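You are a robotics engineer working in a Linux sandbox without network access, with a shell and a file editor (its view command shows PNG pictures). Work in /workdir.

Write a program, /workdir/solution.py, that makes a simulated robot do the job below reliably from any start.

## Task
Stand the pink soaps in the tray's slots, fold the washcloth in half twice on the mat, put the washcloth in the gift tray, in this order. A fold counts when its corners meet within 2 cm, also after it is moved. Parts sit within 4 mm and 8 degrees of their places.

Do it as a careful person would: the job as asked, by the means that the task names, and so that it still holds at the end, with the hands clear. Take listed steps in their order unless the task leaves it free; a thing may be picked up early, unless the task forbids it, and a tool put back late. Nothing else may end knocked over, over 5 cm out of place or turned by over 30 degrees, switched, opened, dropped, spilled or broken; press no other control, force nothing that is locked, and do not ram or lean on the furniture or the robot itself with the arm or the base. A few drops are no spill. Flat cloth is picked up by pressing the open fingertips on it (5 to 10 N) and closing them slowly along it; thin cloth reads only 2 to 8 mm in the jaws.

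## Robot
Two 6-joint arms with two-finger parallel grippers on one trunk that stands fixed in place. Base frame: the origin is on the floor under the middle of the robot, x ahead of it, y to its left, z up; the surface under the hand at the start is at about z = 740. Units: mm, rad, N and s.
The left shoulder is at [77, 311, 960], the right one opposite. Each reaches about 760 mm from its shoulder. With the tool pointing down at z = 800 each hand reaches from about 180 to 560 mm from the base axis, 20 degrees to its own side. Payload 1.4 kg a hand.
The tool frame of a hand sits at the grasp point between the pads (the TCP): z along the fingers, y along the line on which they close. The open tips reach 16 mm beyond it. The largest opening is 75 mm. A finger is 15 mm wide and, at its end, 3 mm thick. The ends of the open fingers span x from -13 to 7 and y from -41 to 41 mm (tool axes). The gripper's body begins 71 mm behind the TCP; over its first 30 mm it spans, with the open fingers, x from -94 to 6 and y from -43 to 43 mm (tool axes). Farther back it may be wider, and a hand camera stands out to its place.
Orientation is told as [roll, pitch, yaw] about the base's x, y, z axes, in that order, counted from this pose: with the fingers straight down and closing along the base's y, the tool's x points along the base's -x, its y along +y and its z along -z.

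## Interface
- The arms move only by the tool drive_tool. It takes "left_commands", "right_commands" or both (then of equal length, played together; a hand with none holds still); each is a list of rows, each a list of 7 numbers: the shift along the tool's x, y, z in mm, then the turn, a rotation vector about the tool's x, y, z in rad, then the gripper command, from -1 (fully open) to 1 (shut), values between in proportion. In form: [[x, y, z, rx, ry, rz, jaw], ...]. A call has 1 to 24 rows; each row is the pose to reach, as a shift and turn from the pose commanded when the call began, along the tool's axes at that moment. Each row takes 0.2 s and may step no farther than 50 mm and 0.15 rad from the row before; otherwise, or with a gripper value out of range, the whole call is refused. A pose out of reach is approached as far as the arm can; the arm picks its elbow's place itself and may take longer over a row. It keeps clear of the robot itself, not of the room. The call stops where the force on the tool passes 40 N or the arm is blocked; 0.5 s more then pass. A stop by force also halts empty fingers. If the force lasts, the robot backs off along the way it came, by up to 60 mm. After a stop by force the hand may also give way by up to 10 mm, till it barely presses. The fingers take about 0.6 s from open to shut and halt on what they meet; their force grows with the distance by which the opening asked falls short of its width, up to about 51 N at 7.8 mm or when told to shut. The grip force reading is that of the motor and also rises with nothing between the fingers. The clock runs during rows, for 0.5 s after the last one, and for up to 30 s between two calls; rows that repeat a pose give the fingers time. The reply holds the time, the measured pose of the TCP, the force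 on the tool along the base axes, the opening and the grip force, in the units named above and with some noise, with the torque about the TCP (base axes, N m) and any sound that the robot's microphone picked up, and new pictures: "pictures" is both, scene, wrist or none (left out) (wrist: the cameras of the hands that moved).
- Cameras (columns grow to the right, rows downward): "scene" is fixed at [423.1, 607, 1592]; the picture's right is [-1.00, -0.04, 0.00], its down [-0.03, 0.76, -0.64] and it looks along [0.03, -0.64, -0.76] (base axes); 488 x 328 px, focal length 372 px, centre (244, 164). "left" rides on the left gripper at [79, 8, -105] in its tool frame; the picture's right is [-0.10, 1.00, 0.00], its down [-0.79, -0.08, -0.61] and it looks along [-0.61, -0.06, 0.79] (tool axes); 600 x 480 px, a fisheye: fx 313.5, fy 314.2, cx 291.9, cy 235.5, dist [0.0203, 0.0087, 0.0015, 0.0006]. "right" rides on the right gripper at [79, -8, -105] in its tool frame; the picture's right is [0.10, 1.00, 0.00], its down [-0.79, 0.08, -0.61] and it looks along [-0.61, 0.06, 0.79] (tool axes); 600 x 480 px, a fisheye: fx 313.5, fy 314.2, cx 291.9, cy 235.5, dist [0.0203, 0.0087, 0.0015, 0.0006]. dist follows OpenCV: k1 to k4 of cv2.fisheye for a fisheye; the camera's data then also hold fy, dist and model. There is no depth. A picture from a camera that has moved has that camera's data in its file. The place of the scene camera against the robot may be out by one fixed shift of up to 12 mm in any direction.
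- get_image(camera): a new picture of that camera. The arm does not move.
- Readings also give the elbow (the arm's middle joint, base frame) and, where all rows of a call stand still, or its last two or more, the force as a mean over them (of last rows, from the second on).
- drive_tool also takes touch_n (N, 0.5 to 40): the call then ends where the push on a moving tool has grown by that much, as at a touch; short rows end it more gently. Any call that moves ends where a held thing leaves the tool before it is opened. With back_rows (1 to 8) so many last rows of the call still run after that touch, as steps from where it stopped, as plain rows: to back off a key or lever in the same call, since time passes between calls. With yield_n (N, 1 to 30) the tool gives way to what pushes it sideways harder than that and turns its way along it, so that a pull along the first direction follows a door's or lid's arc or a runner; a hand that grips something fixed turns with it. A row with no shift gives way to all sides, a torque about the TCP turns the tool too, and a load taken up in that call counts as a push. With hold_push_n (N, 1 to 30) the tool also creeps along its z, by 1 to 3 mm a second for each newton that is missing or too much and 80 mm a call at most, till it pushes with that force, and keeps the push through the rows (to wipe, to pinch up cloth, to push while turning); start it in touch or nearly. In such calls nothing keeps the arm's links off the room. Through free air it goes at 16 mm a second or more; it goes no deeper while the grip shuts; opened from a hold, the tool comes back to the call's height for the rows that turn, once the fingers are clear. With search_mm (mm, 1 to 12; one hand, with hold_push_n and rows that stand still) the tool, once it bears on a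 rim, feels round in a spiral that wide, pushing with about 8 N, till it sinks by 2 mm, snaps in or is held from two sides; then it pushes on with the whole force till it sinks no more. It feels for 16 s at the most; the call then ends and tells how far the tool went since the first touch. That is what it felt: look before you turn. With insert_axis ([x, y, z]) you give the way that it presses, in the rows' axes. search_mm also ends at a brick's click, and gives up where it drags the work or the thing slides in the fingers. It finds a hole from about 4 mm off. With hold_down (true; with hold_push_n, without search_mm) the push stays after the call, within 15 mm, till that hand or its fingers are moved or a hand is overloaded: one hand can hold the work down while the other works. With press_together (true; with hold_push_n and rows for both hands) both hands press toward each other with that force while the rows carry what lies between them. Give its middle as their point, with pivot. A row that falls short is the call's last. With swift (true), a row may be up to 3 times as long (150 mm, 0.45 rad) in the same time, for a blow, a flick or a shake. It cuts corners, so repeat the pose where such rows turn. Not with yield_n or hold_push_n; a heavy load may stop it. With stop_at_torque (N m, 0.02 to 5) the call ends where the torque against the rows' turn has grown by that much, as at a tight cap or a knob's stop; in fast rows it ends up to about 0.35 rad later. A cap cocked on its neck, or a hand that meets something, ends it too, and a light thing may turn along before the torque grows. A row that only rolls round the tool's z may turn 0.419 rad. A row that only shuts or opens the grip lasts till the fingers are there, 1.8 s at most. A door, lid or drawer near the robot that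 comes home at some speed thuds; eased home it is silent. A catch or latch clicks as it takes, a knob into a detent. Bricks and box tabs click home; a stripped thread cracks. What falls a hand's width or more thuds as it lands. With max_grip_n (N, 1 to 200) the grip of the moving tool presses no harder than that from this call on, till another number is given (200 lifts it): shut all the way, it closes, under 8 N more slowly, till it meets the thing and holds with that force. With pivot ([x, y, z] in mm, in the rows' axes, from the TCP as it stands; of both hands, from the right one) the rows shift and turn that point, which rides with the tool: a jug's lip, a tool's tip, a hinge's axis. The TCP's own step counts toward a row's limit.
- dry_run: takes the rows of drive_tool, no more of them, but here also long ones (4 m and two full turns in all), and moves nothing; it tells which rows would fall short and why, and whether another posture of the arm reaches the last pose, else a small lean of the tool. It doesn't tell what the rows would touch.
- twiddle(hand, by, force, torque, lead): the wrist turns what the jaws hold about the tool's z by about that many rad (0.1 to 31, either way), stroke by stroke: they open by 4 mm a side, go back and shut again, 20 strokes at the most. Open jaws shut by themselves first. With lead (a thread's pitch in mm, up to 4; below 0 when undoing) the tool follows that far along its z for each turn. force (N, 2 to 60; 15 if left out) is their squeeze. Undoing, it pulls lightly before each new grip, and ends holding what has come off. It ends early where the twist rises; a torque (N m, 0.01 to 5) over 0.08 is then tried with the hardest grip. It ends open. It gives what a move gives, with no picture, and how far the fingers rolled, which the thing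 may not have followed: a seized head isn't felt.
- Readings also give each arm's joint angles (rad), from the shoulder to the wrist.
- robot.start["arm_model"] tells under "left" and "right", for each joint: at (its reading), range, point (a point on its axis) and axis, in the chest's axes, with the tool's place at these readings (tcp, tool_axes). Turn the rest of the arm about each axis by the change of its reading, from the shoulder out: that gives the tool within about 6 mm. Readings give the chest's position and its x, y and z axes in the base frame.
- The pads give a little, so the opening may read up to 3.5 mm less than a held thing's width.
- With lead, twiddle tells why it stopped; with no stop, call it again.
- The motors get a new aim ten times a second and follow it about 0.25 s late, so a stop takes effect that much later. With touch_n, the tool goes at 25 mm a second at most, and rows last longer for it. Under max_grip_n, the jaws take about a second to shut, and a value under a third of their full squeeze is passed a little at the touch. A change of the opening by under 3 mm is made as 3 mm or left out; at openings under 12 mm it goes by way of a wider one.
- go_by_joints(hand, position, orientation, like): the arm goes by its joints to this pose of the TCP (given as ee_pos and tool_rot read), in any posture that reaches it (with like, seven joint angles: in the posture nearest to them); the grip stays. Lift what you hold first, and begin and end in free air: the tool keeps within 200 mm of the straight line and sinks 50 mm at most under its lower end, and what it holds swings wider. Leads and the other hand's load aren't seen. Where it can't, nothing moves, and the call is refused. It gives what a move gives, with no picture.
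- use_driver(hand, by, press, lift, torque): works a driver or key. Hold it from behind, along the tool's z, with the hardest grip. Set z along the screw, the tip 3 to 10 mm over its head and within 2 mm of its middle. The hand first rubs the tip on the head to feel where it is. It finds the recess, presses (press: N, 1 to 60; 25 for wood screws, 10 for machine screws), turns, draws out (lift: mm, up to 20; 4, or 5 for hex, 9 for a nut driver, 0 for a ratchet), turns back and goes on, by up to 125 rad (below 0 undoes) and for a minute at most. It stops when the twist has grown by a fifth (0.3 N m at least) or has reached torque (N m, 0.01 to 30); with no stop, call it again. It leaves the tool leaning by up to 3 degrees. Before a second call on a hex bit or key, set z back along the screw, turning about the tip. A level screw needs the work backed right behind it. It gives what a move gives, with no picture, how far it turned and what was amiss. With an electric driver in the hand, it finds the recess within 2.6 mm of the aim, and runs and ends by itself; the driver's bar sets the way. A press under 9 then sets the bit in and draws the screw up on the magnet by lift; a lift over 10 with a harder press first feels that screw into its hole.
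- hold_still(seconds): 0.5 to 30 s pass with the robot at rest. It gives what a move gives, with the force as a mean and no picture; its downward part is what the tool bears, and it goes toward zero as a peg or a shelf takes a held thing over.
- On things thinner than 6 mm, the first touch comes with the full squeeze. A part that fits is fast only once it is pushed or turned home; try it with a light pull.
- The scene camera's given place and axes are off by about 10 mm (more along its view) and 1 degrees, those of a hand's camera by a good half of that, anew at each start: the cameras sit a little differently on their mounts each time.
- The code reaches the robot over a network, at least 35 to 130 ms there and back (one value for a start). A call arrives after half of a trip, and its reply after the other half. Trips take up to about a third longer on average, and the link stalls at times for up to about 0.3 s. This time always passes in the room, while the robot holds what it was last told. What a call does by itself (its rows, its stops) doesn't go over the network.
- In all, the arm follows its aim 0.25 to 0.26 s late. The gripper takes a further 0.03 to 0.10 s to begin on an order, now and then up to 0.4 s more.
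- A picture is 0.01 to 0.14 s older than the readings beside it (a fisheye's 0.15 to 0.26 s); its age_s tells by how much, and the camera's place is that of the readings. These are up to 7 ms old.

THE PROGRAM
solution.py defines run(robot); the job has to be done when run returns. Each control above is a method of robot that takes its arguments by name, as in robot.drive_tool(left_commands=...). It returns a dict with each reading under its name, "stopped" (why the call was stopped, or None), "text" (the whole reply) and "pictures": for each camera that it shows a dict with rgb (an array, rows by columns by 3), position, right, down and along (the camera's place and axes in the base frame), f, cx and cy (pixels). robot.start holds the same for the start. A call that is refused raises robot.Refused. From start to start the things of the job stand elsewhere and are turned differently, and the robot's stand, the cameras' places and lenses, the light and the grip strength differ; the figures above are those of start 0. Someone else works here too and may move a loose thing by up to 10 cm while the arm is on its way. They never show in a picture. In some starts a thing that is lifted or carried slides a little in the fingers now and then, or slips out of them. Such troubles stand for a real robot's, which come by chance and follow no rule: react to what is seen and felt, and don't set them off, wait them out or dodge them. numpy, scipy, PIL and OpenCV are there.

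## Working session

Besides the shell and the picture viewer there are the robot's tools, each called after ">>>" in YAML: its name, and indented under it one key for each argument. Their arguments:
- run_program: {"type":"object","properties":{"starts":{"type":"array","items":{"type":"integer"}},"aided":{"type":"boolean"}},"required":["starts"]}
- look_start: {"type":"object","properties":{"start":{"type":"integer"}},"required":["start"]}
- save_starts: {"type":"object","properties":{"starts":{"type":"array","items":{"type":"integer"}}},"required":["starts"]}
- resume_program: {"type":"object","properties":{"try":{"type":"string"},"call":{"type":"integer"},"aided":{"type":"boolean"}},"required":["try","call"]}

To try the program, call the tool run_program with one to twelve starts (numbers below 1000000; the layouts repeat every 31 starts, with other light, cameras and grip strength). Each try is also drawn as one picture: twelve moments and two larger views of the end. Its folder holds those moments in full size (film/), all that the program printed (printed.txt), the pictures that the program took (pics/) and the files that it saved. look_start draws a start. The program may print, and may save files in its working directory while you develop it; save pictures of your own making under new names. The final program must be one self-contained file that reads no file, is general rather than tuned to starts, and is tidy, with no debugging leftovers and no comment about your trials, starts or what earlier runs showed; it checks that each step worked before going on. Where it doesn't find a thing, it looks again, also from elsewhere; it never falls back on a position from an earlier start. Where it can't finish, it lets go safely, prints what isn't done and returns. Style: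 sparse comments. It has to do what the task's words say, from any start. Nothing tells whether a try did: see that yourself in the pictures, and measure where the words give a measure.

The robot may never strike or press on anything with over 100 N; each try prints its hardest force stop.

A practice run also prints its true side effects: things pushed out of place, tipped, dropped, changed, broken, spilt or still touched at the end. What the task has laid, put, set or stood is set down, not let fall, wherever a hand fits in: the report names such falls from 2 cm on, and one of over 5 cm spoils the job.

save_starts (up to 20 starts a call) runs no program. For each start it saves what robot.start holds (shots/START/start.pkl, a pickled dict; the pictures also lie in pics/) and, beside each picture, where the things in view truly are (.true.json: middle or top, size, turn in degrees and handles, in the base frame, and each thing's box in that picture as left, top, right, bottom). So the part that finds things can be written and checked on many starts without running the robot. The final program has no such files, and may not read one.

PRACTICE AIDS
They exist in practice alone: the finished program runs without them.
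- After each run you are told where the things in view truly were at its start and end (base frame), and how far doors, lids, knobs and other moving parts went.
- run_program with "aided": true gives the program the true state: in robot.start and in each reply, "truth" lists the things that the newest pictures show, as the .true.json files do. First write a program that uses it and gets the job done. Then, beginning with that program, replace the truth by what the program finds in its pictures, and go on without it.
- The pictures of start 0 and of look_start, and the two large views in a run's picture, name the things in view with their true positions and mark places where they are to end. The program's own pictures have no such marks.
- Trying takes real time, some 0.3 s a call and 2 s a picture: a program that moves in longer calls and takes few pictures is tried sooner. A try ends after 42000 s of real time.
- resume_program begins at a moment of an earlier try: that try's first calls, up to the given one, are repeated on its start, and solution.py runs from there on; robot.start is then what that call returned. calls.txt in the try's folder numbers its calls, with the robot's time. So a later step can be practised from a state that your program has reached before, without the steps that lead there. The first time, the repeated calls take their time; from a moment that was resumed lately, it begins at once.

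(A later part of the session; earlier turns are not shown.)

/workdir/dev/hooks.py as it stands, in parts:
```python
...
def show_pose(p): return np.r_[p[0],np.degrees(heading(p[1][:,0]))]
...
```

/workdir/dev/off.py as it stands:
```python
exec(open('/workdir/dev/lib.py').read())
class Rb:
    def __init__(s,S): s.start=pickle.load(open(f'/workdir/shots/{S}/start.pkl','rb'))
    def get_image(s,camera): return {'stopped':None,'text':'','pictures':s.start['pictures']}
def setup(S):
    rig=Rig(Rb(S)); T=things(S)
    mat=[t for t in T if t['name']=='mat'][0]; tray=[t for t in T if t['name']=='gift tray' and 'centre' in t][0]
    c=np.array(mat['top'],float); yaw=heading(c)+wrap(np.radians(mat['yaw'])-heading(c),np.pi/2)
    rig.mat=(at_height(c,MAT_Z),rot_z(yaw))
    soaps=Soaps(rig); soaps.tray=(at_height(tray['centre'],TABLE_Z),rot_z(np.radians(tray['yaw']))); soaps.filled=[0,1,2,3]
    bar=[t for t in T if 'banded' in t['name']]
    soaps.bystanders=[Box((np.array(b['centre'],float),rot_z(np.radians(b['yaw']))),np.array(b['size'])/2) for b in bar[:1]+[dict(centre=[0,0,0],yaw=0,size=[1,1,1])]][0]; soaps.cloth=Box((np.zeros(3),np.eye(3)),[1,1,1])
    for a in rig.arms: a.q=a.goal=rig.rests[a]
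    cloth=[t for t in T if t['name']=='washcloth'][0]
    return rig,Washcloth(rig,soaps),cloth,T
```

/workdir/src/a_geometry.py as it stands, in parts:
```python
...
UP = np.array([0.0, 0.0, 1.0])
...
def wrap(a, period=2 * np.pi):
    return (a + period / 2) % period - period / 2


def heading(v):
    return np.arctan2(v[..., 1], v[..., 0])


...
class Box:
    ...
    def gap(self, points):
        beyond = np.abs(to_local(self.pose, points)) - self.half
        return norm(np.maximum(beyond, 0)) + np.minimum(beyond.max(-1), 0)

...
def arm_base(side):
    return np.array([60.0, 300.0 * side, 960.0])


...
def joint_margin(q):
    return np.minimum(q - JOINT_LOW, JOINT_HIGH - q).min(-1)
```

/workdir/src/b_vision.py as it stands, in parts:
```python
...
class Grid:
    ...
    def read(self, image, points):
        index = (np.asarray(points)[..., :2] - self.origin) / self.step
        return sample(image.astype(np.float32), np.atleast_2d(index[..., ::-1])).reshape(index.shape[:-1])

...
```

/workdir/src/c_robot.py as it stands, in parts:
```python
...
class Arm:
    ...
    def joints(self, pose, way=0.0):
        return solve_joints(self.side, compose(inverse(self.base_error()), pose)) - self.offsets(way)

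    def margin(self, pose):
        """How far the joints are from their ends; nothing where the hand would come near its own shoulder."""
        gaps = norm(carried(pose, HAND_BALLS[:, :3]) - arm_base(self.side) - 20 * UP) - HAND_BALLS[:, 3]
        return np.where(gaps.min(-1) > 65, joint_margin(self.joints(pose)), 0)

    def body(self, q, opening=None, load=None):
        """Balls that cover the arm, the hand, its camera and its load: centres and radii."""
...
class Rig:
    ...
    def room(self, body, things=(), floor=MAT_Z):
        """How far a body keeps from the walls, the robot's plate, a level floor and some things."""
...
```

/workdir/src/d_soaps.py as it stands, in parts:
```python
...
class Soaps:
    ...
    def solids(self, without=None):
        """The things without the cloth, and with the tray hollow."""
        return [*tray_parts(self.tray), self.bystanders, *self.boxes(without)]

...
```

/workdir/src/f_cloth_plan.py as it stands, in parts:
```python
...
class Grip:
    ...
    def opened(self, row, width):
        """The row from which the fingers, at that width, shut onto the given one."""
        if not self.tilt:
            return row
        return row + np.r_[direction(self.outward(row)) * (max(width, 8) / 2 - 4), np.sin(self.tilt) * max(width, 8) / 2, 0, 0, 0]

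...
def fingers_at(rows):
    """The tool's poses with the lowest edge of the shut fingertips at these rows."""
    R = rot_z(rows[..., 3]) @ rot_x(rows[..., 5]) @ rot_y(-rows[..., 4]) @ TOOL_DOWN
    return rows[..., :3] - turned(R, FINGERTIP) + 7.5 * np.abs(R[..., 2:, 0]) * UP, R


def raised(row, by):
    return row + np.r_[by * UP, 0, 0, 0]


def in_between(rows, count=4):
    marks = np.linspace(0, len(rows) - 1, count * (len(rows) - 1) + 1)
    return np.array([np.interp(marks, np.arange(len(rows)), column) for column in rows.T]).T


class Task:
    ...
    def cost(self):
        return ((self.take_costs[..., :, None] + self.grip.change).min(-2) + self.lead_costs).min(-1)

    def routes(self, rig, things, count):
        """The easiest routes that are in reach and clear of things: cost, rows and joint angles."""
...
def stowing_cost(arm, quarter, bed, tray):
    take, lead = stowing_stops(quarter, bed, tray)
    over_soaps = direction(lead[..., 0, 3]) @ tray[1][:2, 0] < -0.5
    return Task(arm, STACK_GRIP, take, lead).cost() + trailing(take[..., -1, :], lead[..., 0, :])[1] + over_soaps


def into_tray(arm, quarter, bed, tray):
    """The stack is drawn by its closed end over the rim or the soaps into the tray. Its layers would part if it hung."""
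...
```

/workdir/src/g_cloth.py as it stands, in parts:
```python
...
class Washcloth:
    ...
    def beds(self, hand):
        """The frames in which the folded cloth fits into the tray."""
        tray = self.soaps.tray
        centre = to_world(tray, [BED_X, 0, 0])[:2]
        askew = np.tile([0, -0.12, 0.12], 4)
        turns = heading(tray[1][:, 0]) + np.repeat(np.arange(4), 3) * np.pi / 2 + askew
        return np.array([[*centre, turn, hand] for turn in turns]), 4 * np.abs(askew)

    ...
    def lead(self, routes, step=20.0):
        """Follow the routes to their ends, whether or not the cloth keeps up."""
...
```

```bash
cd /workdir && cat src/c_robot.py
```

```text
# ---------------------------------------------------------------- the arms

JOINT_LAG = np.array([3.7, 12.0, 5.5, 4.0, 4.5, 5.5]) * 1e-3
JOINT_STIFFNESS = np.array([80, 80, 80, 15, 10, 10]) * 1e3
OPEN_TIPS = np.array([[5.7, -39.0, 13.5], [5.7, 39.0, 13.5]])
FINGERTIP = np.array([0.0, 0.0, FINGER_REACH])
# An arm's errors: shift and turn of its base, joint offsets, shift and turn of its camera, play of its first joint.
ERROR_SIGMAS = np.r_[12, 6, 4, [0.012] * 3, 0.01, 0.02, 0.02, 0.05, 0.015, 0.04, [6] * 3, [0.009] * 3, 0.003]
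# A finger's section at its tip and at its root: z, its ends in x, its thickness.
FINGER_SECTIONS = np.array([[FINGER_REACH, -8, 7, 3], [-68, -70, 7, 16]])
HAND_BALLS = np.array([[x, y, -82, 16] for x in (-82, -44, -6) for y in (-38, 0, 38)]
                      + [[-44, 0, -118, 36], [-44, 0, -160, 36]]
                      + [[x, 0, -122, 10] for x in (15, 35, 55)] + [[88, 0, -118, 22]], float)
MOUNTING_PLATE = Box((np.array([45.0, 0.0, 860.0]), np.eye(3)), [136, 400, 40])
LINE_OF_SIGHT = unit([-0.33, 0.0, 0.94])
NO_LOAD = np.zeros((0, 3))


def pose_of(vector):
    return vector[:3], rot(vector[3:6])


def finger_points(opening, bulk=1.0):
    """Points along the edges of the two fingers."""
    z, back, front, thick = np.linspace(*FINGER_SECTIONS, 8).T * [[1], [1], [1], [bulk]]
    return np.array([np.c_[np.concatenate([back, front] * 2), sign * (opening / 2 + np.r_[0 * z, 0 * z, thick, thick]), np.tile(z, 4)]
                     for sign in (-1, 1)])


class Arm:
    """One arm. Joint angles are as the motors read them, poses are where the hand truly is.

    The joints are soft, so the command (aim) leads the wanted angles (goal) by what friction holds
    back (way), by a learnt correction (trim) and by what it takes to press on something (push).
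    """

    def __init__(self, name, start):
        self.name, self.side = name, SIDE[name]
        self.errors = np.zeros(len(ERROR_SIGMAS))
        self.way = np.zeros(6)
        self.white = self.hidden = self.tips = None
        self.load = NO_LOAD
        self.mounts = []
        self.read(start)
        self.restart()
        self.jaw = self.width

    def read(self, reply):
        q = np.delete(reply[self.name + "_joint angles"], 2)
        roll, pitch, yaw = reply[self.name + "_tool_rot"]
        (p, R), points, axes = chain(self.side, q)
        miss = np.r_[reply[self.name + "_ee_pos"] - p, rotvec(rot_z(yaw) @ rot_y(pitch) @ rot_x(roll) @ TOOL_DOWN @ R.T)]
        weight = np.repeat([1 / 0.1, 1 / 0.0015], 3)
        J = np.vstack([np.cross(axes, p - points).T, axes.T]) * weight[:, None]
        self.q = q + np.linalg.solve(J.T @ J + np.eye(6) / 0.0008 ** 2, J.T @ (miss * weight))
        self.width = reply[self.name + "_width"]
        self.force = np.array(reply.get(self.name + "_mean force", reply[self.name + "_force"]), float)

    def restart(self):
        """After a stop the robot's command is where the hand has got to."""
        self.goal, self.aim = self.q, chain(self.side, self.q)[0]
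        self.trim, self.push, self.checks = np.zeros(6), np.zeros(3), 0

    def check_aim(self):
        """In free air the readings tell where the command must be."""
        told = chain(self.side, self.q + JOINT_LAG * self.way)[0]
        self.checks = self.checks + 1 if norm(told[0] - self.aim[0]) < 20 else 0
        self.aim = blend(self.aim, told, max(1 / (self.checks + 1), 0.15))

    def base_error(self):
        shift, turn = pose_of(self.errors)
        return arm_base(self.side) + shift - turn @ arm_base(self.side), turn

    def offsets(self, way):
        return self.errors[6:12] + np.r_[self.errors[18] * way, np.zeros(5)]

    def pose_at(self, q, way=0.0):
        return compose(self.base_error(), chain(self.side, q + self.offsets(way))[0])

    @property
    def pose(self):
        return self.pose_at(self.q, self.way[0])

    @property
    def target(self):
        return self.pose_at(self.goal, self.way[0])

    @property
    def tip(self):
        return to_world(self.pose, FINGERTIP)

    def joints(self, pose, way=0.0):
        return solve_joints(self.side, compose(inverse(self.base_error()), pose)) - self.offsets(way)

    def margin(self, pose):
        """How far the joints are from their ends; nothing where the hand would come near its own shoulder."""
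        gaps = norm(carried(pose, HAND_BALLS[:, :3]) - arm_base(self.side) - 20 * UP) - HAND_BALLS[:, 3]
        return np.where(gaps.min(-1) > 65, joint_margin(self.joints(pose)), 0)

    def body(self, q, opening=None, load=None):
        """Balls that cover the arm, the hand, its camera and its load: centres and radii."""
        tool, joints, axes = chain(self.side, q + self.offsets(0))
        ends = np.moveaxis(joints, -2, 0)
        links = [a + t * (b - a) for a, b, n in zip(ends[1:], ends[2:], (3, 6, 2)) for t in np.linspace(0, 1, n + 1)[1:]]
        links.append(ends[4] + 52 * self.side * axes[..., 4, :])
        fingers = finger_points(self.width if opening is None else opening).reshape(-1, 3)
        hand = np.vstack([HAND_BALLS[:, :3], fingers, self.load if load is None else load])
        centres = np.concatenate([np.stack(links, -2), carried(tool, hand)], -2)
        radii = np.r_[[45] * 3, [38] * 9, HAND_BALLS[:, 3], np.zeros(len(hand) - len(HAND_BALLS))]
        return to_world(self.base_error(), centres), radii

    def empty_opening(self):
        return {} if len(self.load) else {self: FULL_OPENING}

    def mount(self):
        shifts, turns = zip(*self.mounts)
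        return np.mean(shifts, axis=0), rot(np.mean([rotvec(R @ turns[0].T) for R in turns], axis=0)) @ turns[0]

    def eye(self):
        """The camera's pose in the tool's frame."""
        return compose(self.mount(), pose_of(self.errors[12:18]))

    def camera_pose(self, given, q, way):
        on_tool = compose(inverse(chain(self.side, q)[0]), given)
        return compose(self.pose_at(q, way), compose(on_tool, pose_of(self.errors[12:18])))

    def error_twists(self, camera, q, way, about):
        """How a point that rides with the camera moves with each of the arm's errors."""
        _, points, axes = chain(self.side, q + self.offsets(way))
        joints = [twist(a, p, about) for a, p in zip(axes, points)]
        base = frame_twists((arm_base(self.side), np.eye(3)), about)
        return np.array(base + joints + frame_twists(camera, about) + [way * joints[0]]).T

    def lead_to(self, q, jaw, push):
        """The command that leads on to these joint angles: a pose and an opening."""
        self.way = np.clip(self.way + (q - self.goal) / 0.0015, -1, 1)
        self.goal, self.jaw, self.push = q, jaw, push
        tool, points, axes = chain(self.side, q)
        torque = np.cross(axes, to_world(tool, FINGERTIP) - points) @ push
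        self.aim = chain(self.side, q + JOINT_LAG * self.way + self.trim + torque / JOINT_STIFFNESS)[0]
        return self.aim, jaw


def in_sight(rays, R):
    """Whether the camera of a hand that is turned by R shows what lies along these rays, past the open fingers."""
    across, aside, _ = np.moveaxis(unit(rays) @ R, -1, 0)
    return (across < 0.03) & (np.abs(aside) < 0.62) & (across > np.where(np.abs(aside) > 0.42, -0.6, -0.47))


def drive_row(origin, pose, opening):
    p, R = compose(inverse(origin), pose)
    return [*p, *rotvec(R), float(np.clip(1 - 2 * opening / FULL_OPENING, -1, 1))]


def rows_needed(a, b):
    return int(max(norm(b[0] - a[0]) / 48, norm(rotvec(b[1] @ a[1].T)) / 0.125)) + 1


def pace(paths, step):
    """Resample joint paths of equal length into rows of at most step mm that ease in and out."""
    effort = 1e-6
    for arm, path in paths.items():
        p, R = chain(arm.side, path)[0]
        turn = np.maximum(np.linalg.norm(np.diff(R, axis=0), axis=(1, 2)) / np.sqrt(2), np.abs(np.diff(path, axis=0)).max(1))
        effort = np.maximum(effort, np.maximum(norm(np.diff(p, axis=0)) / step, turn / min(0.11, 0.006 * step)))
    done = np.r_[0, np.cumsum(effort)]
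    speeds = np.ones(int(np.ceil(done[-1] + (1.0 if done[-1] > 0.5 else 0))))
    speeds[[0, -1]] = 0.5
    marks = np.cumsum(speeds) / speeds.sum() * done[-1]
    return {arm: np.array([np.interp(marks, done, joint) for joint in path.T]).T for arm, path in paths.items()}


class Rig:
    """The robot's two arms and three cameras, and what they have to keep clear of."""

    def __init__(self, robot):
        self.robot = robot
        self.left, self.right = self.arms = [Arm(name, robot.start) for name in SIDE]
        self.mat, self.looks = None, 0
        self.scene_pose = given_pose(self.picture("scene"))
        self.scene_white = None
        self.rests = {self.left: self.rest_joints(self.left, (0.45, 1.35)), self.right: self.rest_joints(self.right, (-0.1,))}
        for arm in self.arms:
            arm.mounts.append(compose(inverse(chain(arm.side, arm.q)[0]), given_pose(self.picture(arm.name))))

    def other(self, arm):
        return self.left if arm is self.right else self.right

    def room(self, body, things=(), floor=MAT_Z):
        """How far a body keeps from the walls, the robot's plate, a level floor and some things."""
        centres, radii = body
        gaps = [centres[..., 2] - floor] + [thing.gap(centres) for thing in (MOUNTING_PLATE, *things)]
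        if self.mat is not None:
            local = to_local(self.mat, centres)
            gaps += [local[..., 1] - BENCH_RIGHT, BENCH_BACK - local[..., 0]]
        return (np.min(gaps, axis=0) - radii).min(-1)

    def gap(self, joints):
        """The room between the two arms at these joint angles; an arm that isn't named stays where it is."""
        (a, first), (b, second) = (arm.body(joints.get(arm, arm.q)) for arm in self.arms)
        some = (first > 0) | (np.arange(len(first)) % 8 == 3), (second > 0) | (np.arange(len(second)) % 8 == 3)
        apart = norm(a[..., some[0], None, :] - b[..., None, some[1], :])
        return (apart - np.maximum(first[some[0], None], 8) - np.maximum(second[some[1]], 8)).min((-1, -2))

    def call(self, control, **arguments):
        reply = getattr(self.robot, control)(**arguments)
        _T['n'] += 1; _T['t'] = reply.get('time_s', _T['t']); _T['truth'] = reply.get('truth') or _T.get('truth')  #dev
        if reply['stopped'] or 'reach' in reply['text'] or 'sound' in reply['text'] or 'heard' in reply['text']: note('  !', [l for l in reply['text'].split('\n') if not l.startswith(('left_', 'right_', 'chest', 'time', 'left joints', 'right joints'))])  #dev
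        if "left_ee_pos" in reply:
            for arm in self.arms:
                arm.read(reply)
        return reply

    def play(self, paths, jaws=None, pushes=None, **options):
        """Play rows of joint angles. Openings and pushes are given for each row, or reached evenly. False if cut short."""
        count = len(next(iter(paths.values())))
        stops = {}
        for arm, path in paths.items():
            jaw, push = (jaws or {}).get(arm, arm.jaw), np.asarray((pushes or {}).get(arm, arm.push), float)
            stops[arm] = [(arm.aim, arm.jaw), *map(arm.lead_to, path, jaw if np.ndim(jaw) else np.linspace(arm.jaw, jaw, count + 1)[1:],
                                                   push if push.ndim > 1 else np.linspace(arm.push, push, count + 1)[1:])]
        splits = np.max([[rows_needed(a[0], b[0]) for a, b in zip(own, own[1:])] for own in stops.values()], axis=0)
        stops = {arm: own[:1] + [(blend(a[0], b[0], (k + 1) / n), b[1]) for a, b, n in zip(own, own[1:], splits) for k in range(n)]
                 for arm, own in stops.items()}
        for part in np.array_split(np.arange(splits.sum()), np.ceil(splits.sum() / 24)):
            commands = {arm.name + "_commands": [drive_row(own[part[0]][0], *own[i + 1]) for i in part] for arm, own in stops.items()}
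            reply = self.call("drive_tool", **commands, **options)
            if reply["stopped"] or "out of reach" in reply["text"]:
                for arm in paths:
                    arm.restart()
                return False
        return True

    def stay(self, arms, rows, jaws=None, pushes=None, **options):
        return self.play({arm: [arm.goal] * rows for arm in arms}, jaws, pushes, **options)

    def path_through(self, arm, poses):
        """Joint angles along straight lines from the hand's target through some poses."""
        stops = [arm.target] + list(poses)
        dense = [blend(a, b, t) for a, b in zip(stops, stops[1:]) for t in np.linspace(0, 1, 9)[1:]]
        path, way = [arm.goal], arm.way[0]
        for pose in dense:
            way = np.clip(way + (arm.joints(pose, way)[0] - path[-1][0]) / 0.006, -1, 1)
            path.append(arm.joints(pose, way))
        if joint_margin(np.array(path)).min() < -0.12 or norm(arm.pose_at(path[-1])[0] - stops[-1][0]) > 20:
            raise Surprise("a place is out of the %s arm's reach" % arm.name)

    def follow(self, routes, step=25.0, jaws=None, pushes=None, **options):
        """Move the hands in straight lines through lists of poses of equal length."""
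        return self.play(pace({arm: self.path_through(arm, poses) for arm, poses in routes.items()}, step), jaws, pushes, **options)

    def settle(self, goals, tolerance=1.5, tries=3):
        """Come down onto poses, again and again from the same side, till the readings agree with them sideways."""
        for attempt in range(tries):
            paths = {}
            for arm, pose in goals.items():
                if attempt == 0 or self.miss(arm, pose) > tolerance:
                    q = arm.joints(pose, 1.0)
                    lift = arm.joints(shifted(pose, 14 * UP), 1.0) - q
                    back = np.where(lift > 0, 1, -1) * np.maximum(np.abs(lift), 0.014) * [0, 1, 1, 1, 1, 1] - [0.008, 0, 0, 0, 0, 0]
                    if attempt:
                        arm.trim = np.clip(arm.trim + (q - arm.q) * (1.0 if attempt == 1 else 0.6), -0.04, 0.04)
                    start = pace({arm: np.array([arm.goal, q + back])}, 25.0)[arm]
                    paths[arm] = list(start) + [q + back * t for t in (1.0, 0.6, 0.25, 0.0)]
            if not paths:
                break
            count = max(map(len, paths.values()))
            self.play({arm: path[:1] * (count - len(path)) + path for arm, path in paths.items()})
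            note('   settle', *[(np.r_[arm.pose[0] - pose[0], np.degrees(rotvec(arm.pose[1] @ pose[1].T))]) for arm, pose in goals.items()])  #dev

    def miss(self, arm, pose):
        return max(norm((arm.pose[0] - pose[0])[:2]), 60 * norm(rotvec(arm.pose[1] @ pose[1].T)))

    def swing(self, goals, jaws=None, floor=800.0):
        """Travel by the joints, bending the way till it clears the walls, the other arm and all that is lower than floor."""
        t = np.linspace(0, 1, 25)[:, None]
        paths = {arm: arm.goal + t * (q - arm.goal) for arm, q in goals.items()}
        bends = np.random.default_rng(0).normal(size=(400, 6)) * np.linspace(0, 0.55, 400)[:, None]
        for arm, straight in paths.items():
            best = -np.inf
            for bend in bends:
                path = straight + np.sin(np.pi * t) * bend
                if joint_margin(path).min() >= min(0.0, joint_margin(straight).min()):
                    rooms = np.array([self.room(arm.body(path), floor=floor), self.gap({**paths, arm: path})])
                    wanted = np.minimum(np.minimum(rooms[:, :1] + 120 * t.T, rooms[:, -1:] + 120 * (1 - t.T)), 35)
                    if (rooms - wanted).min() > best:
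                        best, chosen = (rooms - wanted).min(), path
                    if best > -3:
                        break
            if best < -3: note('  swing shortfall', arm.name, best)  #dev
            if best < -25:
                raise Trouble("the %s arm has no free way" % arm.name)
            paths[arm] = chosen
            arm.trim = np.zeros(6)
        if not self.play(pace(paths, 36.0), jaws, {arm: np.zeros(3) for arm in goals}):
            return False
        for arm in goals:
            arm.check_aim()
        return True

    def rest_joints(self, arm, yaws):
        """Joint angles for waiting at one of some bearings: the first at which the scene camera sees past the arm."""
        rests = [solve_joints(arm.side, (arm_base(arm.side) + rot_z(yaw) @ [215, 0, 50], hand_turn(yaw, 0.15))) for yaw in yaws]
        aside = [(norm(to_local(self.scene_pose, centres)[:, :2]) - radii).min() for centres, radii in map(arm.body, rests)]
        return rests[np.minimum(aside, 40).argmax()]

    def waiting(self, arm):
        """A box round an arm at its rest, with the room that the robot keeps between its arms."""
        centres, radii = arm.body(self.rests[arm], FULL_OPENING, NO_LOAD)
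        axes = rot_z(-arm.side * self.rests[arm][0])
        low, high = (centres @ axes - radii[:, None]).min(0), (centres @ axes + radii[:, None]).max(0)
        return Box((axes @ (low + high) / 2, axes), (high - low) / 2 + 28)

    def park(self, *arms):
        goals = {arm: self.rests[arm] for arm in arms if np.abs(arm.q - self.rests[arm]).max() > 0.1}
        if goals:
            self.swing(goals)

    def nearer_arm(self, place):
        """The arm to look at a place with; the other one makes way."""
        arm = min(self.arms, key=lambda arm: norm(place[:2] - arm_base(arm.side)[:2]) - 60 * (arm is self.right))
        self.park(self.other(arm))
        return arm

    def draw_back(self):
        """Open and lift the hands that are down on the bench."""
        for arm in self.arms:
            if arm.tip[2] < MAT_Z + 45:
                self.stay([arm], 3, {arm: max(arm.width, 30)}, {arm: np.zeros(3)})
                self.play(pace({arm: np.array([arm.q, arm.joints(shifted(arm.pose, 70 * UP))])}, 18))

    def picture(self, camera):
        return self.call("get_image", camera=camera)["pictures"][camera]

    def view(self, arm):
        picture = self.picture(arm.name)
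        pose = arm.camera_pose(given_pose(picture), arm.q, arm.way[0])
        view = View(picture, pose, arm.white, self.hidden_by_fingers(arm, picture))
        view.source = (picture, pose, arm.white, self.hidden_by_fingers(arm, picture))  #dev
        return view

    def look(self, arm, target, distance, count, radius=0.0):
        """Views from above of all within a radius of a point, at about that distance and from places well apart."""
        random = np.random.default_rng(self.looks)
        self.looks += 1
        yaw, lean, roll, reach, x, y = random.uniform([-np.pi, -0.4, -0.4, 0.8, -0.6, -0.6], [np.pi, 1.2, 0.4, 1.25, 0.6, 0.6], (6000, 6)).T
        R = hand_turn(yaw, lean) @ rot_x(roll)
        eye = target + radius * np.c_[x, y, 0 * x] - R @ LINE_OF_SIGHT * distance * reach[:, None]
        poses = eye - R @ arm.eye()[0], R
        q, fine = arm.joints(poses), arm.margin(poses) > 0.1
        fine[fine] = (self.room(arm.body(q[fine], FULL_OPENING), floor=800) > 30) & (self.gap({arm: q[fine]}) > 40)
        ring = np.arange(12) * np.pi / 6
        rays = target + radius * np.c_[np.cos(ring), np.sin(ring), 0 * ring] - eye[fine, None]
        shown = in_sight(rays, R[fine])
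        worth = shown * -unit(rays)[..., 2] * np.minimum(distance / norm(rays), 1) ** 0.5
        q, eye, seen, views = q[fine], eye[fine], np.zeros(len(ring)), []
        for _ in range(count if fine.any() else 0):
            apart = np.min([norm(eye - view.pose[0]) / distance for view in views] + [np.full(len(q), 0.6)], axis=0)
            need = 0.35 ** seen
            best = np.argmax(3 * worth @ need / need.sum() + (1 if radius else 2) * apart - 0.12 * norm(q - arm.q))
            self.swing({arm: q[best]}, arm.empty_opening())
            seen += shown[best]
            views.append(self.view(arm))
        return views

    def look_from(self, arm, target, side, points, floor=785.0):
        """A close view of a target and some points about it, as nearly from a given side as the arm allows."""
        random = np.random.default_rng(self.looks)
        self.looks += 1
        yaw, lean, roll, distance, x, y = random.uniform([-np.pi, -0.9, -0.7, 150, -0.16, -0.35], [np.pi, 1.2, 0.7, 280, 0.25, 0.35], (80000, 6)).T
        R = hand_turn(yaw, lean) @ rot_x(roll)
        back = -turned(R, unit(LINE_OF_SIGHT + np.c_[x, y, 0 * x]))
        eye = target + back * distance[:, None]
        costs = np.where(in_sight(points - eye[:, None], R).all(-1), norm(back - side) + distance / 700, np.inf)
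        some = np.argsort(costs)[:4000]
        poses = eye[some] - R[some] @ arm.eye()[0], R[some]
        q, fine = arm.joints(poses), (arm.margin(poses) > 0.08) & np.isfinite(costs[some])
        fine[fine] = (self.room(arm.body(q[fine], FULL_OPENING), floor=floor) > 25) & (self.gap({arm: q[fine]}) > 40)
        if not fine.any():
            raise Surprise("the %s hand can't get a close view" % arm.name)
        self.swing({arm: q[fine][np.argmin(costs[some][fine] + 0.04 * norm(q[fine] - arm.q))]}, arm.empty_opening(), floor)
        return self.view(arm)

    def hidden_by_fingers(self, arm, picture):
        if arm.hidden is None:
            return None
        hidden = arm.hidden.astype(np.uint8)
        lens = View(picture, arm.eye(), arm.white)
        if arm.width < FULL_OPENING - 3:
            hidden[:int(lens.project([0, 0, -68])[1]) - 25] = 0
            cv2.fillConvexPoly(hidden, cv2.convexHull(cv2.findNonZero(hidden)), 1)
        for points in filter(len, [*finger_points(max(arm.width, 0), 1.8), arm.load]):
            cv2.fillConvexPoly(hidden, cv2.convexHull(np.int32(lens.project(points))), 1)
        return cv2.dilate(hidden, disc(3)) > 0

    def scene_view(self):
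        picture = self.picture("scene")
        view = View(picture, self.scene_pose, self.scene_white, self.hidden_by_arms(View(picture, self.scene_pose, 0)))
        view.source = (picture, self.scene_pose, self.scene_white, view.open < 0.5)  #dev
        return view

    def hidden_by_arms(self, view):
        hidden = np.zeros(view.grey.shape, np.uint8)
        for arm in self.arms:
            for centre, radius in zip(*arm.body(arm.q)):
                depth = to_local(view.pose, centre)[2]
                if depth > 100:
                    cv2.circle(hidden, tuple(map(int, view.project(centre))), int((radius + 14) * view.focal[0] / depth), 1, -1)
        return hidden > 0


# ---------------------------------------------------------------- calibration

class Survey:
    """Finds the arms' and cameras' errors, and the mat, from how the mat looks at various poses of the hands."""

    def __init__(self, rig):
        self.rig = rig
        self.sights, self.misfits = [], []
        self.mat = self.first_mat = None

    def run(self):
        rig = self.rig
        rig.stay(rig.arms, 2, {arm: FULL_OPENING for arm in rig.arms})
        rig.park(*rig.arms)
        rig.mat = self.mat = self.first_mat = self.locate_mat()
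        for arm in rig.arms:
            self.tour(arm)
            rig.park(arm)
        self.align_scene()
        rig.mat = self.mat

    def locate_mat(self):
        rig = self.rig
        fit = find_mat(rig.scene_view())
        for arm, yaw in itertools.product(rig.arms, (0.6, 0.0)):
            if fit is None:
                turn = -arm.side * yaw
                rig.swing({arm: solve_joints(arm.side, (arm_base(arm.side) + rot_z(turn) @ [300, 0, 70], hand_turn(turn, 0.15)))})
                fit = find_mat(rig.view(arm))
                rig.park(arm)
        if fit is None:
            raise Trouble("the mat was not found")
        return at_height(fit.pose[0], MAT_Z), rot_z(heading(fit.pose[1][:, 0]))

    def outlooks(self, arm, count):
        """Joint angles, as unlike as possible, at which the camera has the mat in sight; in the order of a short tour."""
        random = np.random.default_rng(count)
        options = []
        for _ in range(2500):
            yaw, lean, roll, height = random.uniform([-2, -0.35, -0.45, 885], [2, 0.75, 0.45, 1010])
            R = hand_turn(yaw - 0.6 * arm.side, lean) @ rot_x(roll)
            aim = R @ LINE_OF_SIGHT
            eye = self.mat[0] + [*random.uniform(-50, 50, 2), 0] - aim * (height + (R @ arm.eye()[0])[2] - MAT_Z) / -aim[2]
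            pose = eye - R @ arm.eye()[0], R
            q = arm.joints(pose)
            if joint_margin(q) > 0.12 and aim[2] < -0.6 and eye[2] > 900 and pose[0][0] > 240 and abs(q[5]) < 1.5 and q[0] > -0.3 and q[2] > 0.8:
                if self.rig.room(arm.body(q), floor=800) > 45 and self.rig.gap({arm: q}) > 50:
                    options.append(q)
        if len(options) < count:
            raise Trouble("the %s hand can't get a view of the mat" % arm.name)
        options = np.array(options)
        chosen = [options[norm(options - np.median(options, axis=0)).argmin()]]
        while len(chosen) < count:
            chosen.append(options[norm((options[:, None] - chosen) * [1.5, 1, 1, 1, 1.5, 0.6]).min(1).argmax()])
        order, left = [chosen[0]], chosen[1:]
        while left:
            order.append(left.pop(int(np.argmin([np.abs(q - order[-1]).max() for q in left]))))
        return order

    def tour(self, arm):
        """Look at the mat from more and more places, till enough of the sights agree."""
        rig, shots = self.rig, []
        for count in (9, 6, 5):
            for q in self.outlooks(arm, count):
                rig.swing({arm: q}, floor=830)
                picture = rig.picture(arm.name)
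                shots.append((picture, arm.q, arm.way[0]))
                arm.mounts.append(compose(inverse(chain(arm.side, arm.q)[0]), given_pose(picture)))
            keep('tour_' + arm.name, shots[-count:])  #dev
            self.digest(arm, shots)
            if sum(sight[0] is arm and misfit < 10 for sight, misfit in zip(self.sights, self.misfits)) >= 7:
                return
        raise Trouble("the %s hand's camera doesn't show the mat well enough" % arm.name)

    def digest(self, arm, shots):
        views = [View(picture, given_pose(picture)) for picture, _, _ in shots]
        arm.white = np.median([view.white for view in views], axis=0)
        arm.tips, gripper = fingertips([view.grey / view.level for view in views])
        arm.hidden = cv2.dilate(gripper.astype(np.uint8), disc(2)) > 0
        arm.lens = views[0]
        for reaches in (None, (12, 8, 5, 3, 3)):
            self.sights = [sight for sight in self.sights if sight[0] is not arm]
            for picture, q, way in shots:
                view = View(picture, arm.camera_pose(given_pose(picture), q, way), arm.white, arm.hidden)
                fit = find_mat(view) if reaches is None else Fit([view], mat_model, self.mat, [8, 8, 8, 0.03, 0.03, 0.03], reaches)
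                if fit is not None and fit.support >= 70 and norm(fit.pose[0] - self.mat[0]) < 90:
                    self.sights.append((arm, given_pose(picture), q, way, compose(inverse(view.pose), fit.pose), fit.information))
            self.solve()
        note(arm.name, 'errors', arm.errors[:3], np.degrees(arm.errors[3:12]), arm.errors[12:15], np.degrees(arm.errors[15:]), 'misfits', np.array(self.misfits), 'mat', self.mat[0], np.degrees(heading(self.mat[1][:, 0])))  #dev

    def solve(self):
        arms, size = self.rig.arms, len(ERROR_SIGMAS)
        prior = np.r_[ERROR_SIGMAS, ERROR_SIGMAS, 30, 30, 0.05] ** -2
        for iteration in range(10):
            drift = np.r_[arms[0].errors, arms[1].errors, (self.mat[0] - self.first_mat[0])[:2], rotvec(self.mat[1] @ self.first_mat[1].T)[2]]
            H, b = np.diag(prior), prior * drift
            self.misfits = []
            for arm, given, q, way, relative, information in self.sights:
                camera = arm.camera_pose(given, q, way)
                centre, R = compose(camera, relative)
                miss = np.r_[centre - self.mat[0], rotvec(R @ self.mat[1].T)]
                miss[5] = wrap(miss[5], np.pi / 2)
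                shake = np.array(frame_twists(camera, centre)).T * np.repeat([0.35, 0.0008], 3)
                W = np.linalg.inv(shake @ shake.T + 0.4 ** 2 * np.linalg.inv(information + np.diag(np.repeat([1e-4, 1.0], 3))))
                self.misfits.append(np.sqrt(miss @ W @ miss))
                W = W / (1 + miss @ W @ miss / (16 + 1e4 * 0.2 ** iteration))
                J = np.zeros((6, len(prior)))
                J[:, arms.index(arm) * size + np.arange(size)] = arm.error_twists(camera, q, way, centre)
                J[[0, 1, 5], [-3, -2, -1]] = -1
                H, b = H + J.T @ W @ J, b + J.T @ W @ miss
            for index, arm in enumerate(arms):
                if arm.tips is not None:
                    miss = self.tip_miss(arm, np.zeros(6))
                    J = np.zeros((4, len(prior)))
                    J[:, index * size + np.arange(12, 18)] = np.array([self.tip_miss(arm, 1e-4 * e) - miss for e in np.eye(6)]).T / 1e-4
                    weight = 0.3 / (1 + miss @ miss / (25 + 1e4 * 0.2 ** iteration))
                    H, b = H + weight * J.T @ J, b + weight * J.T @ miss
            step = -np.linalg.solve(H, b)
            for index, arm in enumerate(arms):
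                arm.errors = arm.errors + step[index * size:(index + 1) * size]
            self.mat = self.mat[0] + [*step[-3:-1], 0], rot_z(step[-1]) @ self.mat[1]

    def tip_miss(self, arm, change):
        arm.lens.pose = compose(arm.mount(), pose_of(arm.errors[12:18] + change))
        return (arm.lens.project(OPEN_TIPS) - arm.tips).ravel()

    def align_scene(self):
        view = self.rig.scene_view()
        fit = find_mat(view)
        self.rig.scene_white = view.white
        if fit is not None and norm(fit.pose[0] - self.mat[0]) < 90:
            self.rig.scene_pose = compose(self.mat, compose(inverse(fit.pose), view.pose))
```

```bash
cd /workdir && cat > dev/t79.py <<'EOF'
exec(open('/workdir/dev/off.py').read())
rig,w,cloth,T=setup(11)
print('mat',show_pose(rig.mat),'tray',show_pose(w.soaps.tray),[ (t['name'],t.get('centre',t.get('top'))) for t in T])
quarter=np.array([367.71,61.02,-0.07,-1])
arm=rig.right; beds,askew=w.beds(-1)
costs=stowing_cost(arm,quarter,beds,w.soaps.tray)+askew
print(costs)
for i in np.argsort(costs):
    if not np.isfinite(costs[i]): continue
    task=into_tray(arm,quarter,beds[i],w.soaps.tray)
    print(i,beds[i],costs[i],'task',task.cost(),'take',task.take_costs.min(),'lead',task.lead_costs.min())
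    print(np.c_[task.lead[0][:,:3],np.degrees(task.lead[0][:,3])].round())
    print(arm.margin(fingers_at(task.lead)).round(2))
    print(len(task.routes(rig,w.soaps.solids(),1)))
EOF
python3 dev/t79.py 2>&1 | head -120; sed -n 1,80p src/d_soaps.py | head -5; grep -n "def solids" -A12 src/d_soaps.py
```

```text
mat [388. -40. 742.  -0.] tray [ 612. -166.  740.  -74.] [('gift tray', [612.0, -166.0, 756.0]), ('guest soap', [252.0, 233.0, 767.0]), ('guest soap', [455.0, 305.0, 767.0]), ('guest soap', [523.0, 196.0, 767.0]), ('guest soap', [418.0, 197.0, 767.0]), ('washcloth', [341.0, -27.0, 760.0]), ('mat', [388.0, -40.0, 742.0]), ('gift tray', [602.0, -133.0, 747.0]), ('brown mailer right front ear', [270.0, 433.0, 741.0]), ('brown mailer front wall', [269.0, 540.0, 741.0]), ('brown mailer right outer wall', [347.0, 424.0, 741.0]), ('brown mailer', [347.0, 540.0, 741.0]), ('brown mailer right wall top', [347.0, 393.0, 741.0]), ('brown mailer right inner wall', [347.0, 363.0, 741.0]), ('brown mailer left front ear', [270.0, 647.0, 741.0]), ('brown mailer right back ear', [425.0, 433.0, 741.0])]
[ inf  inf  inf 4.82 6.25 4.38  inf  inf  inf  inf  inf  inf]
5 [ 602.63 -133.32    0.4    -1.  ] 4.376959484885926 task 0.6445704602686754 take 0.0 lead 0.3222852301343377
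[[ 418.   15.  806. -145.]
 [ 461.   20.  806. -119.]
 [ 499.   17.  806. -109.]
 [ 537.    7.  806. -107.]
 [ 571.  -12.  806. -113.]
 [ 593.  -46.  806. -128.]
 [ 585.  -92.  806. -157.]
 [ 603. -133.  789. -157.]
 [ 616. -165.  771. -157.]
 [ 619. -173.  761. -157.]
 [ 619. -173.  754. -157.]]
[[-0.96 -0.6  -0.35 -0.26 -0.31 -0.55 -1.06 -0.97 -0.9  -0.88 -0.88]
 [-1.   -0.58 -0.34 -0.26 -0.3  -0.52 -1.02 -0.93 -0.86 -0.84 -0.84]
 [-1.05 -0.57 -0.35 -0.27 -0.31 -0.52 -0.98 -0.89 -0.83 -0.81 -0.81]
 [-1.07 -0.58 -0.37 -0.3  -0.33 -0.52 -0.95 -0.87 -0.81 -0.79 -0.79]
 [-1.03 -0.59 -0.4  -0.34 -0.37 -0.54 -0.92 -0.85 -0.8  -0.78 -0.78]
 [-0.99 -0.61 -0.45 -0.42 -0.43 -0.56 -0.9  -0.84 -0.79 -0.78 -0.78]
 [-0.96 -0.64 -0.56 -0.54 -0.54 -0.6  -0.88 -0.83 -0.79 -0.78 -0.78]
 [-0.95 -0.66 -0.63 -0.61 -0.62 -0.64 -0.87 -0.83 -0.8  -0.79 -0.79]
 [-0.93 -0.73 -0.7  -0.68 -0.69 -0.71 -0.87 -0.83 -0.8  -0.79 -0.79]
 [-0.22 -0.26 -0.26 -0.26 -0.26 -0.26 -0.22 -0.21 -0.19 -0.17 -0.16]
 [-0.08 -0.14 -0.16 -0.16 -0.15 -0.13 -0.08 -0.07 -0.07 -0.07 -0.07]
 [ 0.21 -0.07 -0.07 -0.07 -0.07 -0.07 -0.07 -0.07 -0.07 -0.07 -0.07]
 [ 0.63 -0.07 -0.07 -0.07 -0.07 -0.07 -0.07 -0.07 -0.07 -0.07 -0.07]
 [ 0.97  0.53 -0.07 -0.07 -0.07 -0.07  0.1  -0.07 -0.07 -0.07 -0.07]
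 [ 1.29  0.91  0.43 -0.07 -0.07 -0.07  0.73  0.68  0.62  0.61  0.61]
 [ 1.06  1.04  0.81  0.45  0.24  0.54  1.06  1.03  0.98  0.97  0.97]
 [ 0.94  1.01  0.87  0.68  0.54  0.77  1.22  1.19  1.15  1.13  1.13]
 [ 0.83  0.97  0.81  0.76  0.75  0.93  1.28  1.25  1.19  1.18  1.16]]
0
3 [ 602.63 -133.32    0.28   -1.  ] 4.818210227594551 task 0.8218577985845399 take 0.0 lead 0.41184275155163
[[ 423.   18.  806. -141.]
 [ 468.   26.  806. -114.]
 [ 508.   25.  806. -105.]
 [ 549.   16.  806. -104.]
 [ 586.   -4.  806. -111.]
 [ 607.  -40.  806. -129.]
 [ 590.  -90.  806. -164.]
 [ 603. -133.  789. -164.]
 [ 612. -166.  771. -164.]
 [ 614. -175.  761. -164.]
 [ 614. -175.  754. -164.]]
[[-1.04 -0.51 -0.26 -0.2  -0.27 -0.57 -0.96 -1.05 -1.04 -1.02 -1.02]
 [-1.08 -0.49 -0.26 -0.2  -0.26 -0.54 -1.01 -1.07 -1.   -0.98 -0.98]
 [-1.03 -0.49 -0.28 -0.21 -0.27 -0.53 -1.05 -1.03 -0.96 -0.94 -0.94]
 [-1.   -0.5  -0.3  -0.24 -0.3  -0.54 -1.07 -0.99 -0.93 -0.91 -0.91]
 [-0.97 -0.52 -0.34 -0.3  -0.33 -0.55 -1.03 -0.96 -0.9  -0.89 -0.89]
 [-0.94 -0.55 -0.43 -0.41 -0.42 -0.57 -0.99 -0.93 -0.88 -0.87 -0.87]
 [-0.92 -0.59 -0.54 -0.53 -0.53 -0.61 -0.96 -0.91 -0.87 -0.86 -0.86]
 [-0.91 -0.65 -0.61 -0.6  -0.61 -0.64 -0.95 -0.9  -0.86 -0.85 -0.85]
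 [-0.9  -0.72 -0.69 -0.67 -0.68 -0.71 -0.93 -0.89 -0.86 -0.85 -0.85]
 [-0.23 -0.27 -0.26 -0.26 -0.25 -0.25 -0.2  -0.19 -0.17 -0.16 -0.15]
 [-0.09 -0.15 -0.16 -0.16 -0.15 -0.13 -0.07 -0.07 -0.07 -0.07 -0.07]
 [-0.07 -0.07 -0.07 -0.07 -0.07 -0.07 -0.07 -0.07 -0.07 -0.07 -0.07]
 [ 0.58 -0.07 -0.07 -0.07 -0.07 -0.07 -0.07 -0.07 -0.07 -0.07 -0.07]
 [ 0.92  0.34 -0.07 -0.07 -0.07 -0.07  0.14  0.17  0.14  0.14  0.15]
 [ 1.25  0.78  0.09 -0.07 -0.07 -0.07  0.74  0.75  0.74  0.73  0.74]
 [ 1.1   1.    0.62 -0.03 -0.07  0.37  1.07  1.08  1.07  1.06  1.06]
 [ 0.98  0.95  0.81  0.41  0.21  0.65  1.23  1.23  1.22  1.19  1.17]
 [ 0.86  0.91  0.77  0.64  0.52  0.85  1.27  1.23  1.2   1.18  1.16]]
0
4 [ 602.63 -133.32    0.16   -1.  ] 6.247123743114718 task 1.5502698249283067 take 0.0 lead 1.1402547778953969
[[ 427.   20.  806. -138.]
 [ 474.   30.  806. -110.]
 [ 517.   30.  806. -101.]
 [ 562.   22.  806. -101.]
 [ 602.    3.  806. -109.]
 [ 622.  -37.  806. -130.]
 [ 595.  -89.  806. -171.]
 [ 603. -133.  789. -171.]
 [ 608. -167.  771. -171.]
 [ 609. -176.  761. -171.]
 [ 609. -176.  754. -171.]]
[[-1.05 -0.43 -0.2  -0.14 -0.23 -0.59 -0.82 -0.91 -0.98 -1.   -1.  ]
 [-1.   -0.42 -0.2  -0.15 -0.23 -0.56 -0.87 -0.96 -1.03 -1.05 -1.05]
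 [-0.97 -0.42 -0.22 -0.17 -0.24 -0.55 -0.92 -1.01 -1.07 -1.07 -1.07]
 [-0.93 -0.44 -0.25 -0.2  -0.26 -0.55 -0.97 -1.05 -1.05 -1.03 -1.03]
 [-0.91 -0.47 -0.31 -0.3  -0.3  -0.56 -1.02 -1.07 -1.01 -1.   -1.  ]
 [-0.89 -0.5  -0.42 -0.4  -0.41 -0.58 -1.07 -1.03 -0.98 -0.97 -0.97]
 [-0.88 -0.57 -0.53 -0.51 -0.52 -0.62 -1.04 -0.99 -0.95 -0.94 -0.94]
 [-0.87 -0.64 -0.6  -0.59 -0.6  -0.64 -1.02 -0.97 -0.93 -0.92 -0.92]
 [-0.86 -0.71 -0.67 -0.66 -0.67 -0.71 -0.99 -0.95 -0.92 -0.91 -0.91]
 [-0.24 -0.27 -0.26 -0.25 -0.25 -0.25 -0.18 -0.17 -0.16 -0.14 -0.13]
 [-0.1  -0.15 -0.16 -0.15 -0.15 -0.13 -0.07 -0.07 -0.07 -0.07 -0.07]
 [-0.07 -0.07 -0.07 -0.07 -0.07 -0.07 -0.07 -0.07 -0.07 -0.07 -0.07]
 [ 0.52 -0.07 -0.07 -0.07 -0.07 -0.07 -0.07 -0.07 -0.07 -0.07 -0.07]
 [ 0.88  0.09 -0.07 -0.07 -0.07 -0.07  0.16  0.3   0.35  0.37  0.38]
 [ 1.22  0.65 -0.07 -0.07 -0.07 -0.07  0.73  0.8   0.83  0.84  0.84]
 [ 1.14  0.97  0.4  -0.07 -0.07  0.12  1.06  1.11  1.13  1.14  1.14]
 [ 1.01  0.91  0.63 -0.07 -0.07  0.51  1.21  1.26  1.24  1.22  1.2 ]
 [ 0.9   0.86  0.73  0.36  0.17  0.74  1.27  1.21  1.15  1.13  1.11]]
1
# ---------------------------------------------------------------- planning the soaps' ways

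HOVER = 60.0
SOAP_GRIP_N = 30
GRASP_KINDS = [(across, lean) for across, leans in enumerate([range(-50, 66, 5), range(-90, 91, 5)]) for lean in np.radians(leans)]
146:    def solids(self, without=None):
147-        """The things without the cloth, and with the tray hollow."""
148-        return [*tray_parts(self.tray), self.bystanders, *self.boxes(without)]
149-
150-    def inspect_tray(self):
151-        """Find the tray and see that the filled slots still are; gives the views taken."""
152-        rig = self.rig
153-        rig.park(*rig.arms)
154-        self.scene = rig.scene_view()
155-        views = [self.scene]
156-        first = find_tray(views, self.tray, self.filled)
157-        spots = [pose[0] for pose in (first and first.pose, self.tray) if pose]
158-        for spot in spots + [to_world(rig.mat, [x, -290, 0]) for x in (0, 150, -100)]:
```

```bash
cd /workdir && cat >> dev/t79.py <<'EOF'
print('----')
def why(task,things):
    arm,grip=task.arm,task.grip
    costs = task.take_costs[:, None] + grip.change + task.lead_costs
    for n in range(40):
        take, lead = np.unravel_index(costs.argmin(), costs.shape)
        if not np.isfinite(costs[take,lead]): break
        rows = np.vstack([task.take[take], task.lead[lead]])
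        bearing = np.unwrap(heading(rows[:, :2] - arm_base(arm.side)[:2]))
        rows[:, 3] = bearing + wrap(rows[:, 3] - bearing)
        start = grip.opened(rows[0], grip.opening)
        q = arm.joints(fingers_at(np.vstack([raised(start, 70), start, in_between(rows), raised(rows[-1], 70)])))
        centres, radii = arm.body(q, grip.opening)
        a=rig.room((centres + np.where(radii > 0, 0, 18)[:, None] * UP, radii), things); b=rig.room((centres, radii), things, floor=0)
        print(take,lead,np.degrees(grip.lean[[take,lead]]),'%.2f'%costs[take,lead],'margin %.2f@%d'%(joint_margin(q).min(),joint_margin(q).argmin()),'room %.1f@%d %.1f@%d of %d'%(a.min(),a.argmin(),b.min(),b.argmin(),len(q)), [ (round(float((t.gap(centres[b.argmin()])-radii).min()),1),int((t.gap(centres[b.argmin()])-radii).argmin())) for t in things])
        costs[:,lead]=np.inf
for i in (5,3,4):
    print(i); why(into_tray(arm,quarter,beds[i],w.soaps.tray),w.soaps.solids())
EOF
python3 dev/t79.py 2>&1 | sed -n '/----/,$p'; grep -n "def tray_parts" -A14 src/*.py; grep -nE "^(TRAY|BED|SLOT|MAT|BENCH)" src/*.py
```

```text
----
5
16 16 [46. 46.] 0.64 margin 0.54@30 room 3.3@0 3.0@54 of 56 [(101.2, 83), (3.0, 54), (27.9, 26), (83.4, 43), (929.3, 26), (8.2, 18), (4.6, 56), (11.6, 46), (54.6, 45)]
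16 17 [46. 52.] 0.82 margin 0.75@30 room 0.0@54 0.0@54 of 56 [(101.0, 83), (3.4, 54), (27.2, 26), (84.1, 43), (913.9, 26), (0.0, 18), (6.3, 56), (13.9, 46), (55.8, 43)]
15 15 [40. 40.] 0.95 margin 0.24@30 room 7.1@0 2.8@54 of 56 [(101.4, 83), (3.9, 54), (31.9, 26), (82.9, 43), (945.0, 26), (17.0, 18), (2.8, 57), (11.5, 46), (50.2, 46)]
3
16 17 [46. 52.] 0.82 margin 0.52@30 room 1.3@54 1.3@54 of 56 [(100.4, 84), (5.7, 55), (33.8, 26), (93.1, 27), (904.1, 26), (1.3, 18), (12.1, 46), (22.3, 45), (63.4, 43)]
16 16 [46. 46.] 1.22 margin 0.21@30 room 3.3@0 3.3@0 of 56 [(128.6, 43), (279.4, 43), (128.6, 43), (307.7, 27), (854.7, 26), (291.2, 44), (314.0, 43), (342.1, 43), (374.9, 43)]
4
16 17 [46. 52.] 1.55 margin 0.17@30 room 3.3@0 3.3@0 of 56 [(128.6, 43), (279.4, 43), (128.6, 43), (307.7, 27), (854.7, 26), (291.2, 44), (314.0, 43), (342.1, 43), (374.9, 43)]
src/d_soaps.py:29:def tray_parts(tray):
src/d_soaps.py-30-    """The tray's walls and the block with its slots."""
src/d_soaps.py-31-    parts = [((-127, 0), (3, TRAY_HALF[1])), ((93, 0), (37, TRAY_HALF[1]))] + [((0, y), (TRAY_HALF[0], 3)) for y in (-101, 101)]
src/d_soaps.py-32-    return [Box(compose(tray, (np.array([*middle, TRAY_HEIGHT / 2]), np.eye(3))), [*half, TRAY_HEIGHT / 2]) for middle, half in parts]
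src/d_soaps.py-33-
src/d_soaps.py-34-
src/d_soaps.py-35-def grasp_costs(rig, arm, places, grasp, width, things):
src/d_soaps.py-36-    """How awkward a grasp is at each twin of each place of a soap."""
src/d_soaps.py-37-    twins = np.array([place[1] for place in places])[:, None] @ TWINS
src/d_soaps.py-38-    p, R = compose((np.array([place[0] for place in places])[:, None], twins), grasp)
src/d_soaps.py-39-    tried = (R[..., 2, 2] < -0.41) & ((twins[..., 2, 2] > 0.6) | (np.abs(twins[..., 2, 1]) > 0.5))
src/d_soaps.py-40-    low, high = (arm.joints((p[tried] + z * UP, R[tried])) for z in (0, HOVER))
src/d_soaps.py-41-    margin = np.minimum(joint_margin(low), joint_margin(high))
src/d_soaps.py-42-    costs, fine = np.full(tried.shape, np.inf), margin > 0.04
src/d_soaps.py-43-    tried[tried] = fine
src/a_geometry.py:15:MAT_Z = 742.0
src/a_geometry.py:16:MAT_HALF = 170.0
src/a_geometry.py:18:BENCH_FRONT, BENCH_BACK, BENCH_RIGHT = -190.0, 510.0, -470.0
src/a_geometry.py:19:TRAY_HALF = np.array([130.0, 104.0])
src/a_geometry.py:20:TRAY_HEIGHT = 30.0
src/a_geometry.py:21:TRAY_FLOOR = 5.0
src/a_geometry.py:22:TRAY_WALL = 6.0
src/a_geometry.py:23:SLOT_X = 94.0
src/a_geometry.py:24:SLOT_YS = (-75.0, -25.0, 25.0, 75.0)
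src/a_geometry.py:25:SLOT_HALF = np.array([28.0, 13.0])
src/a_geometry.py:26:BED_X, BED_HALF = -34.0, np.array([90.0, 98.0])
src/d_soaps.py:108:SLOT_DEPTH = TRAY_HEIGHT - TRAY_FLOOR
src/d_soaps.py:111:SLOT_SEARCH = [(0, 0), (0, 0), (2.5, 0), (-2.5, 0), (0, 2), (0, -2), (5, 0), (-5, 0), (2.5, 2), (-2.5, -2), (2.5, -2), (-2.5, 2)]
```

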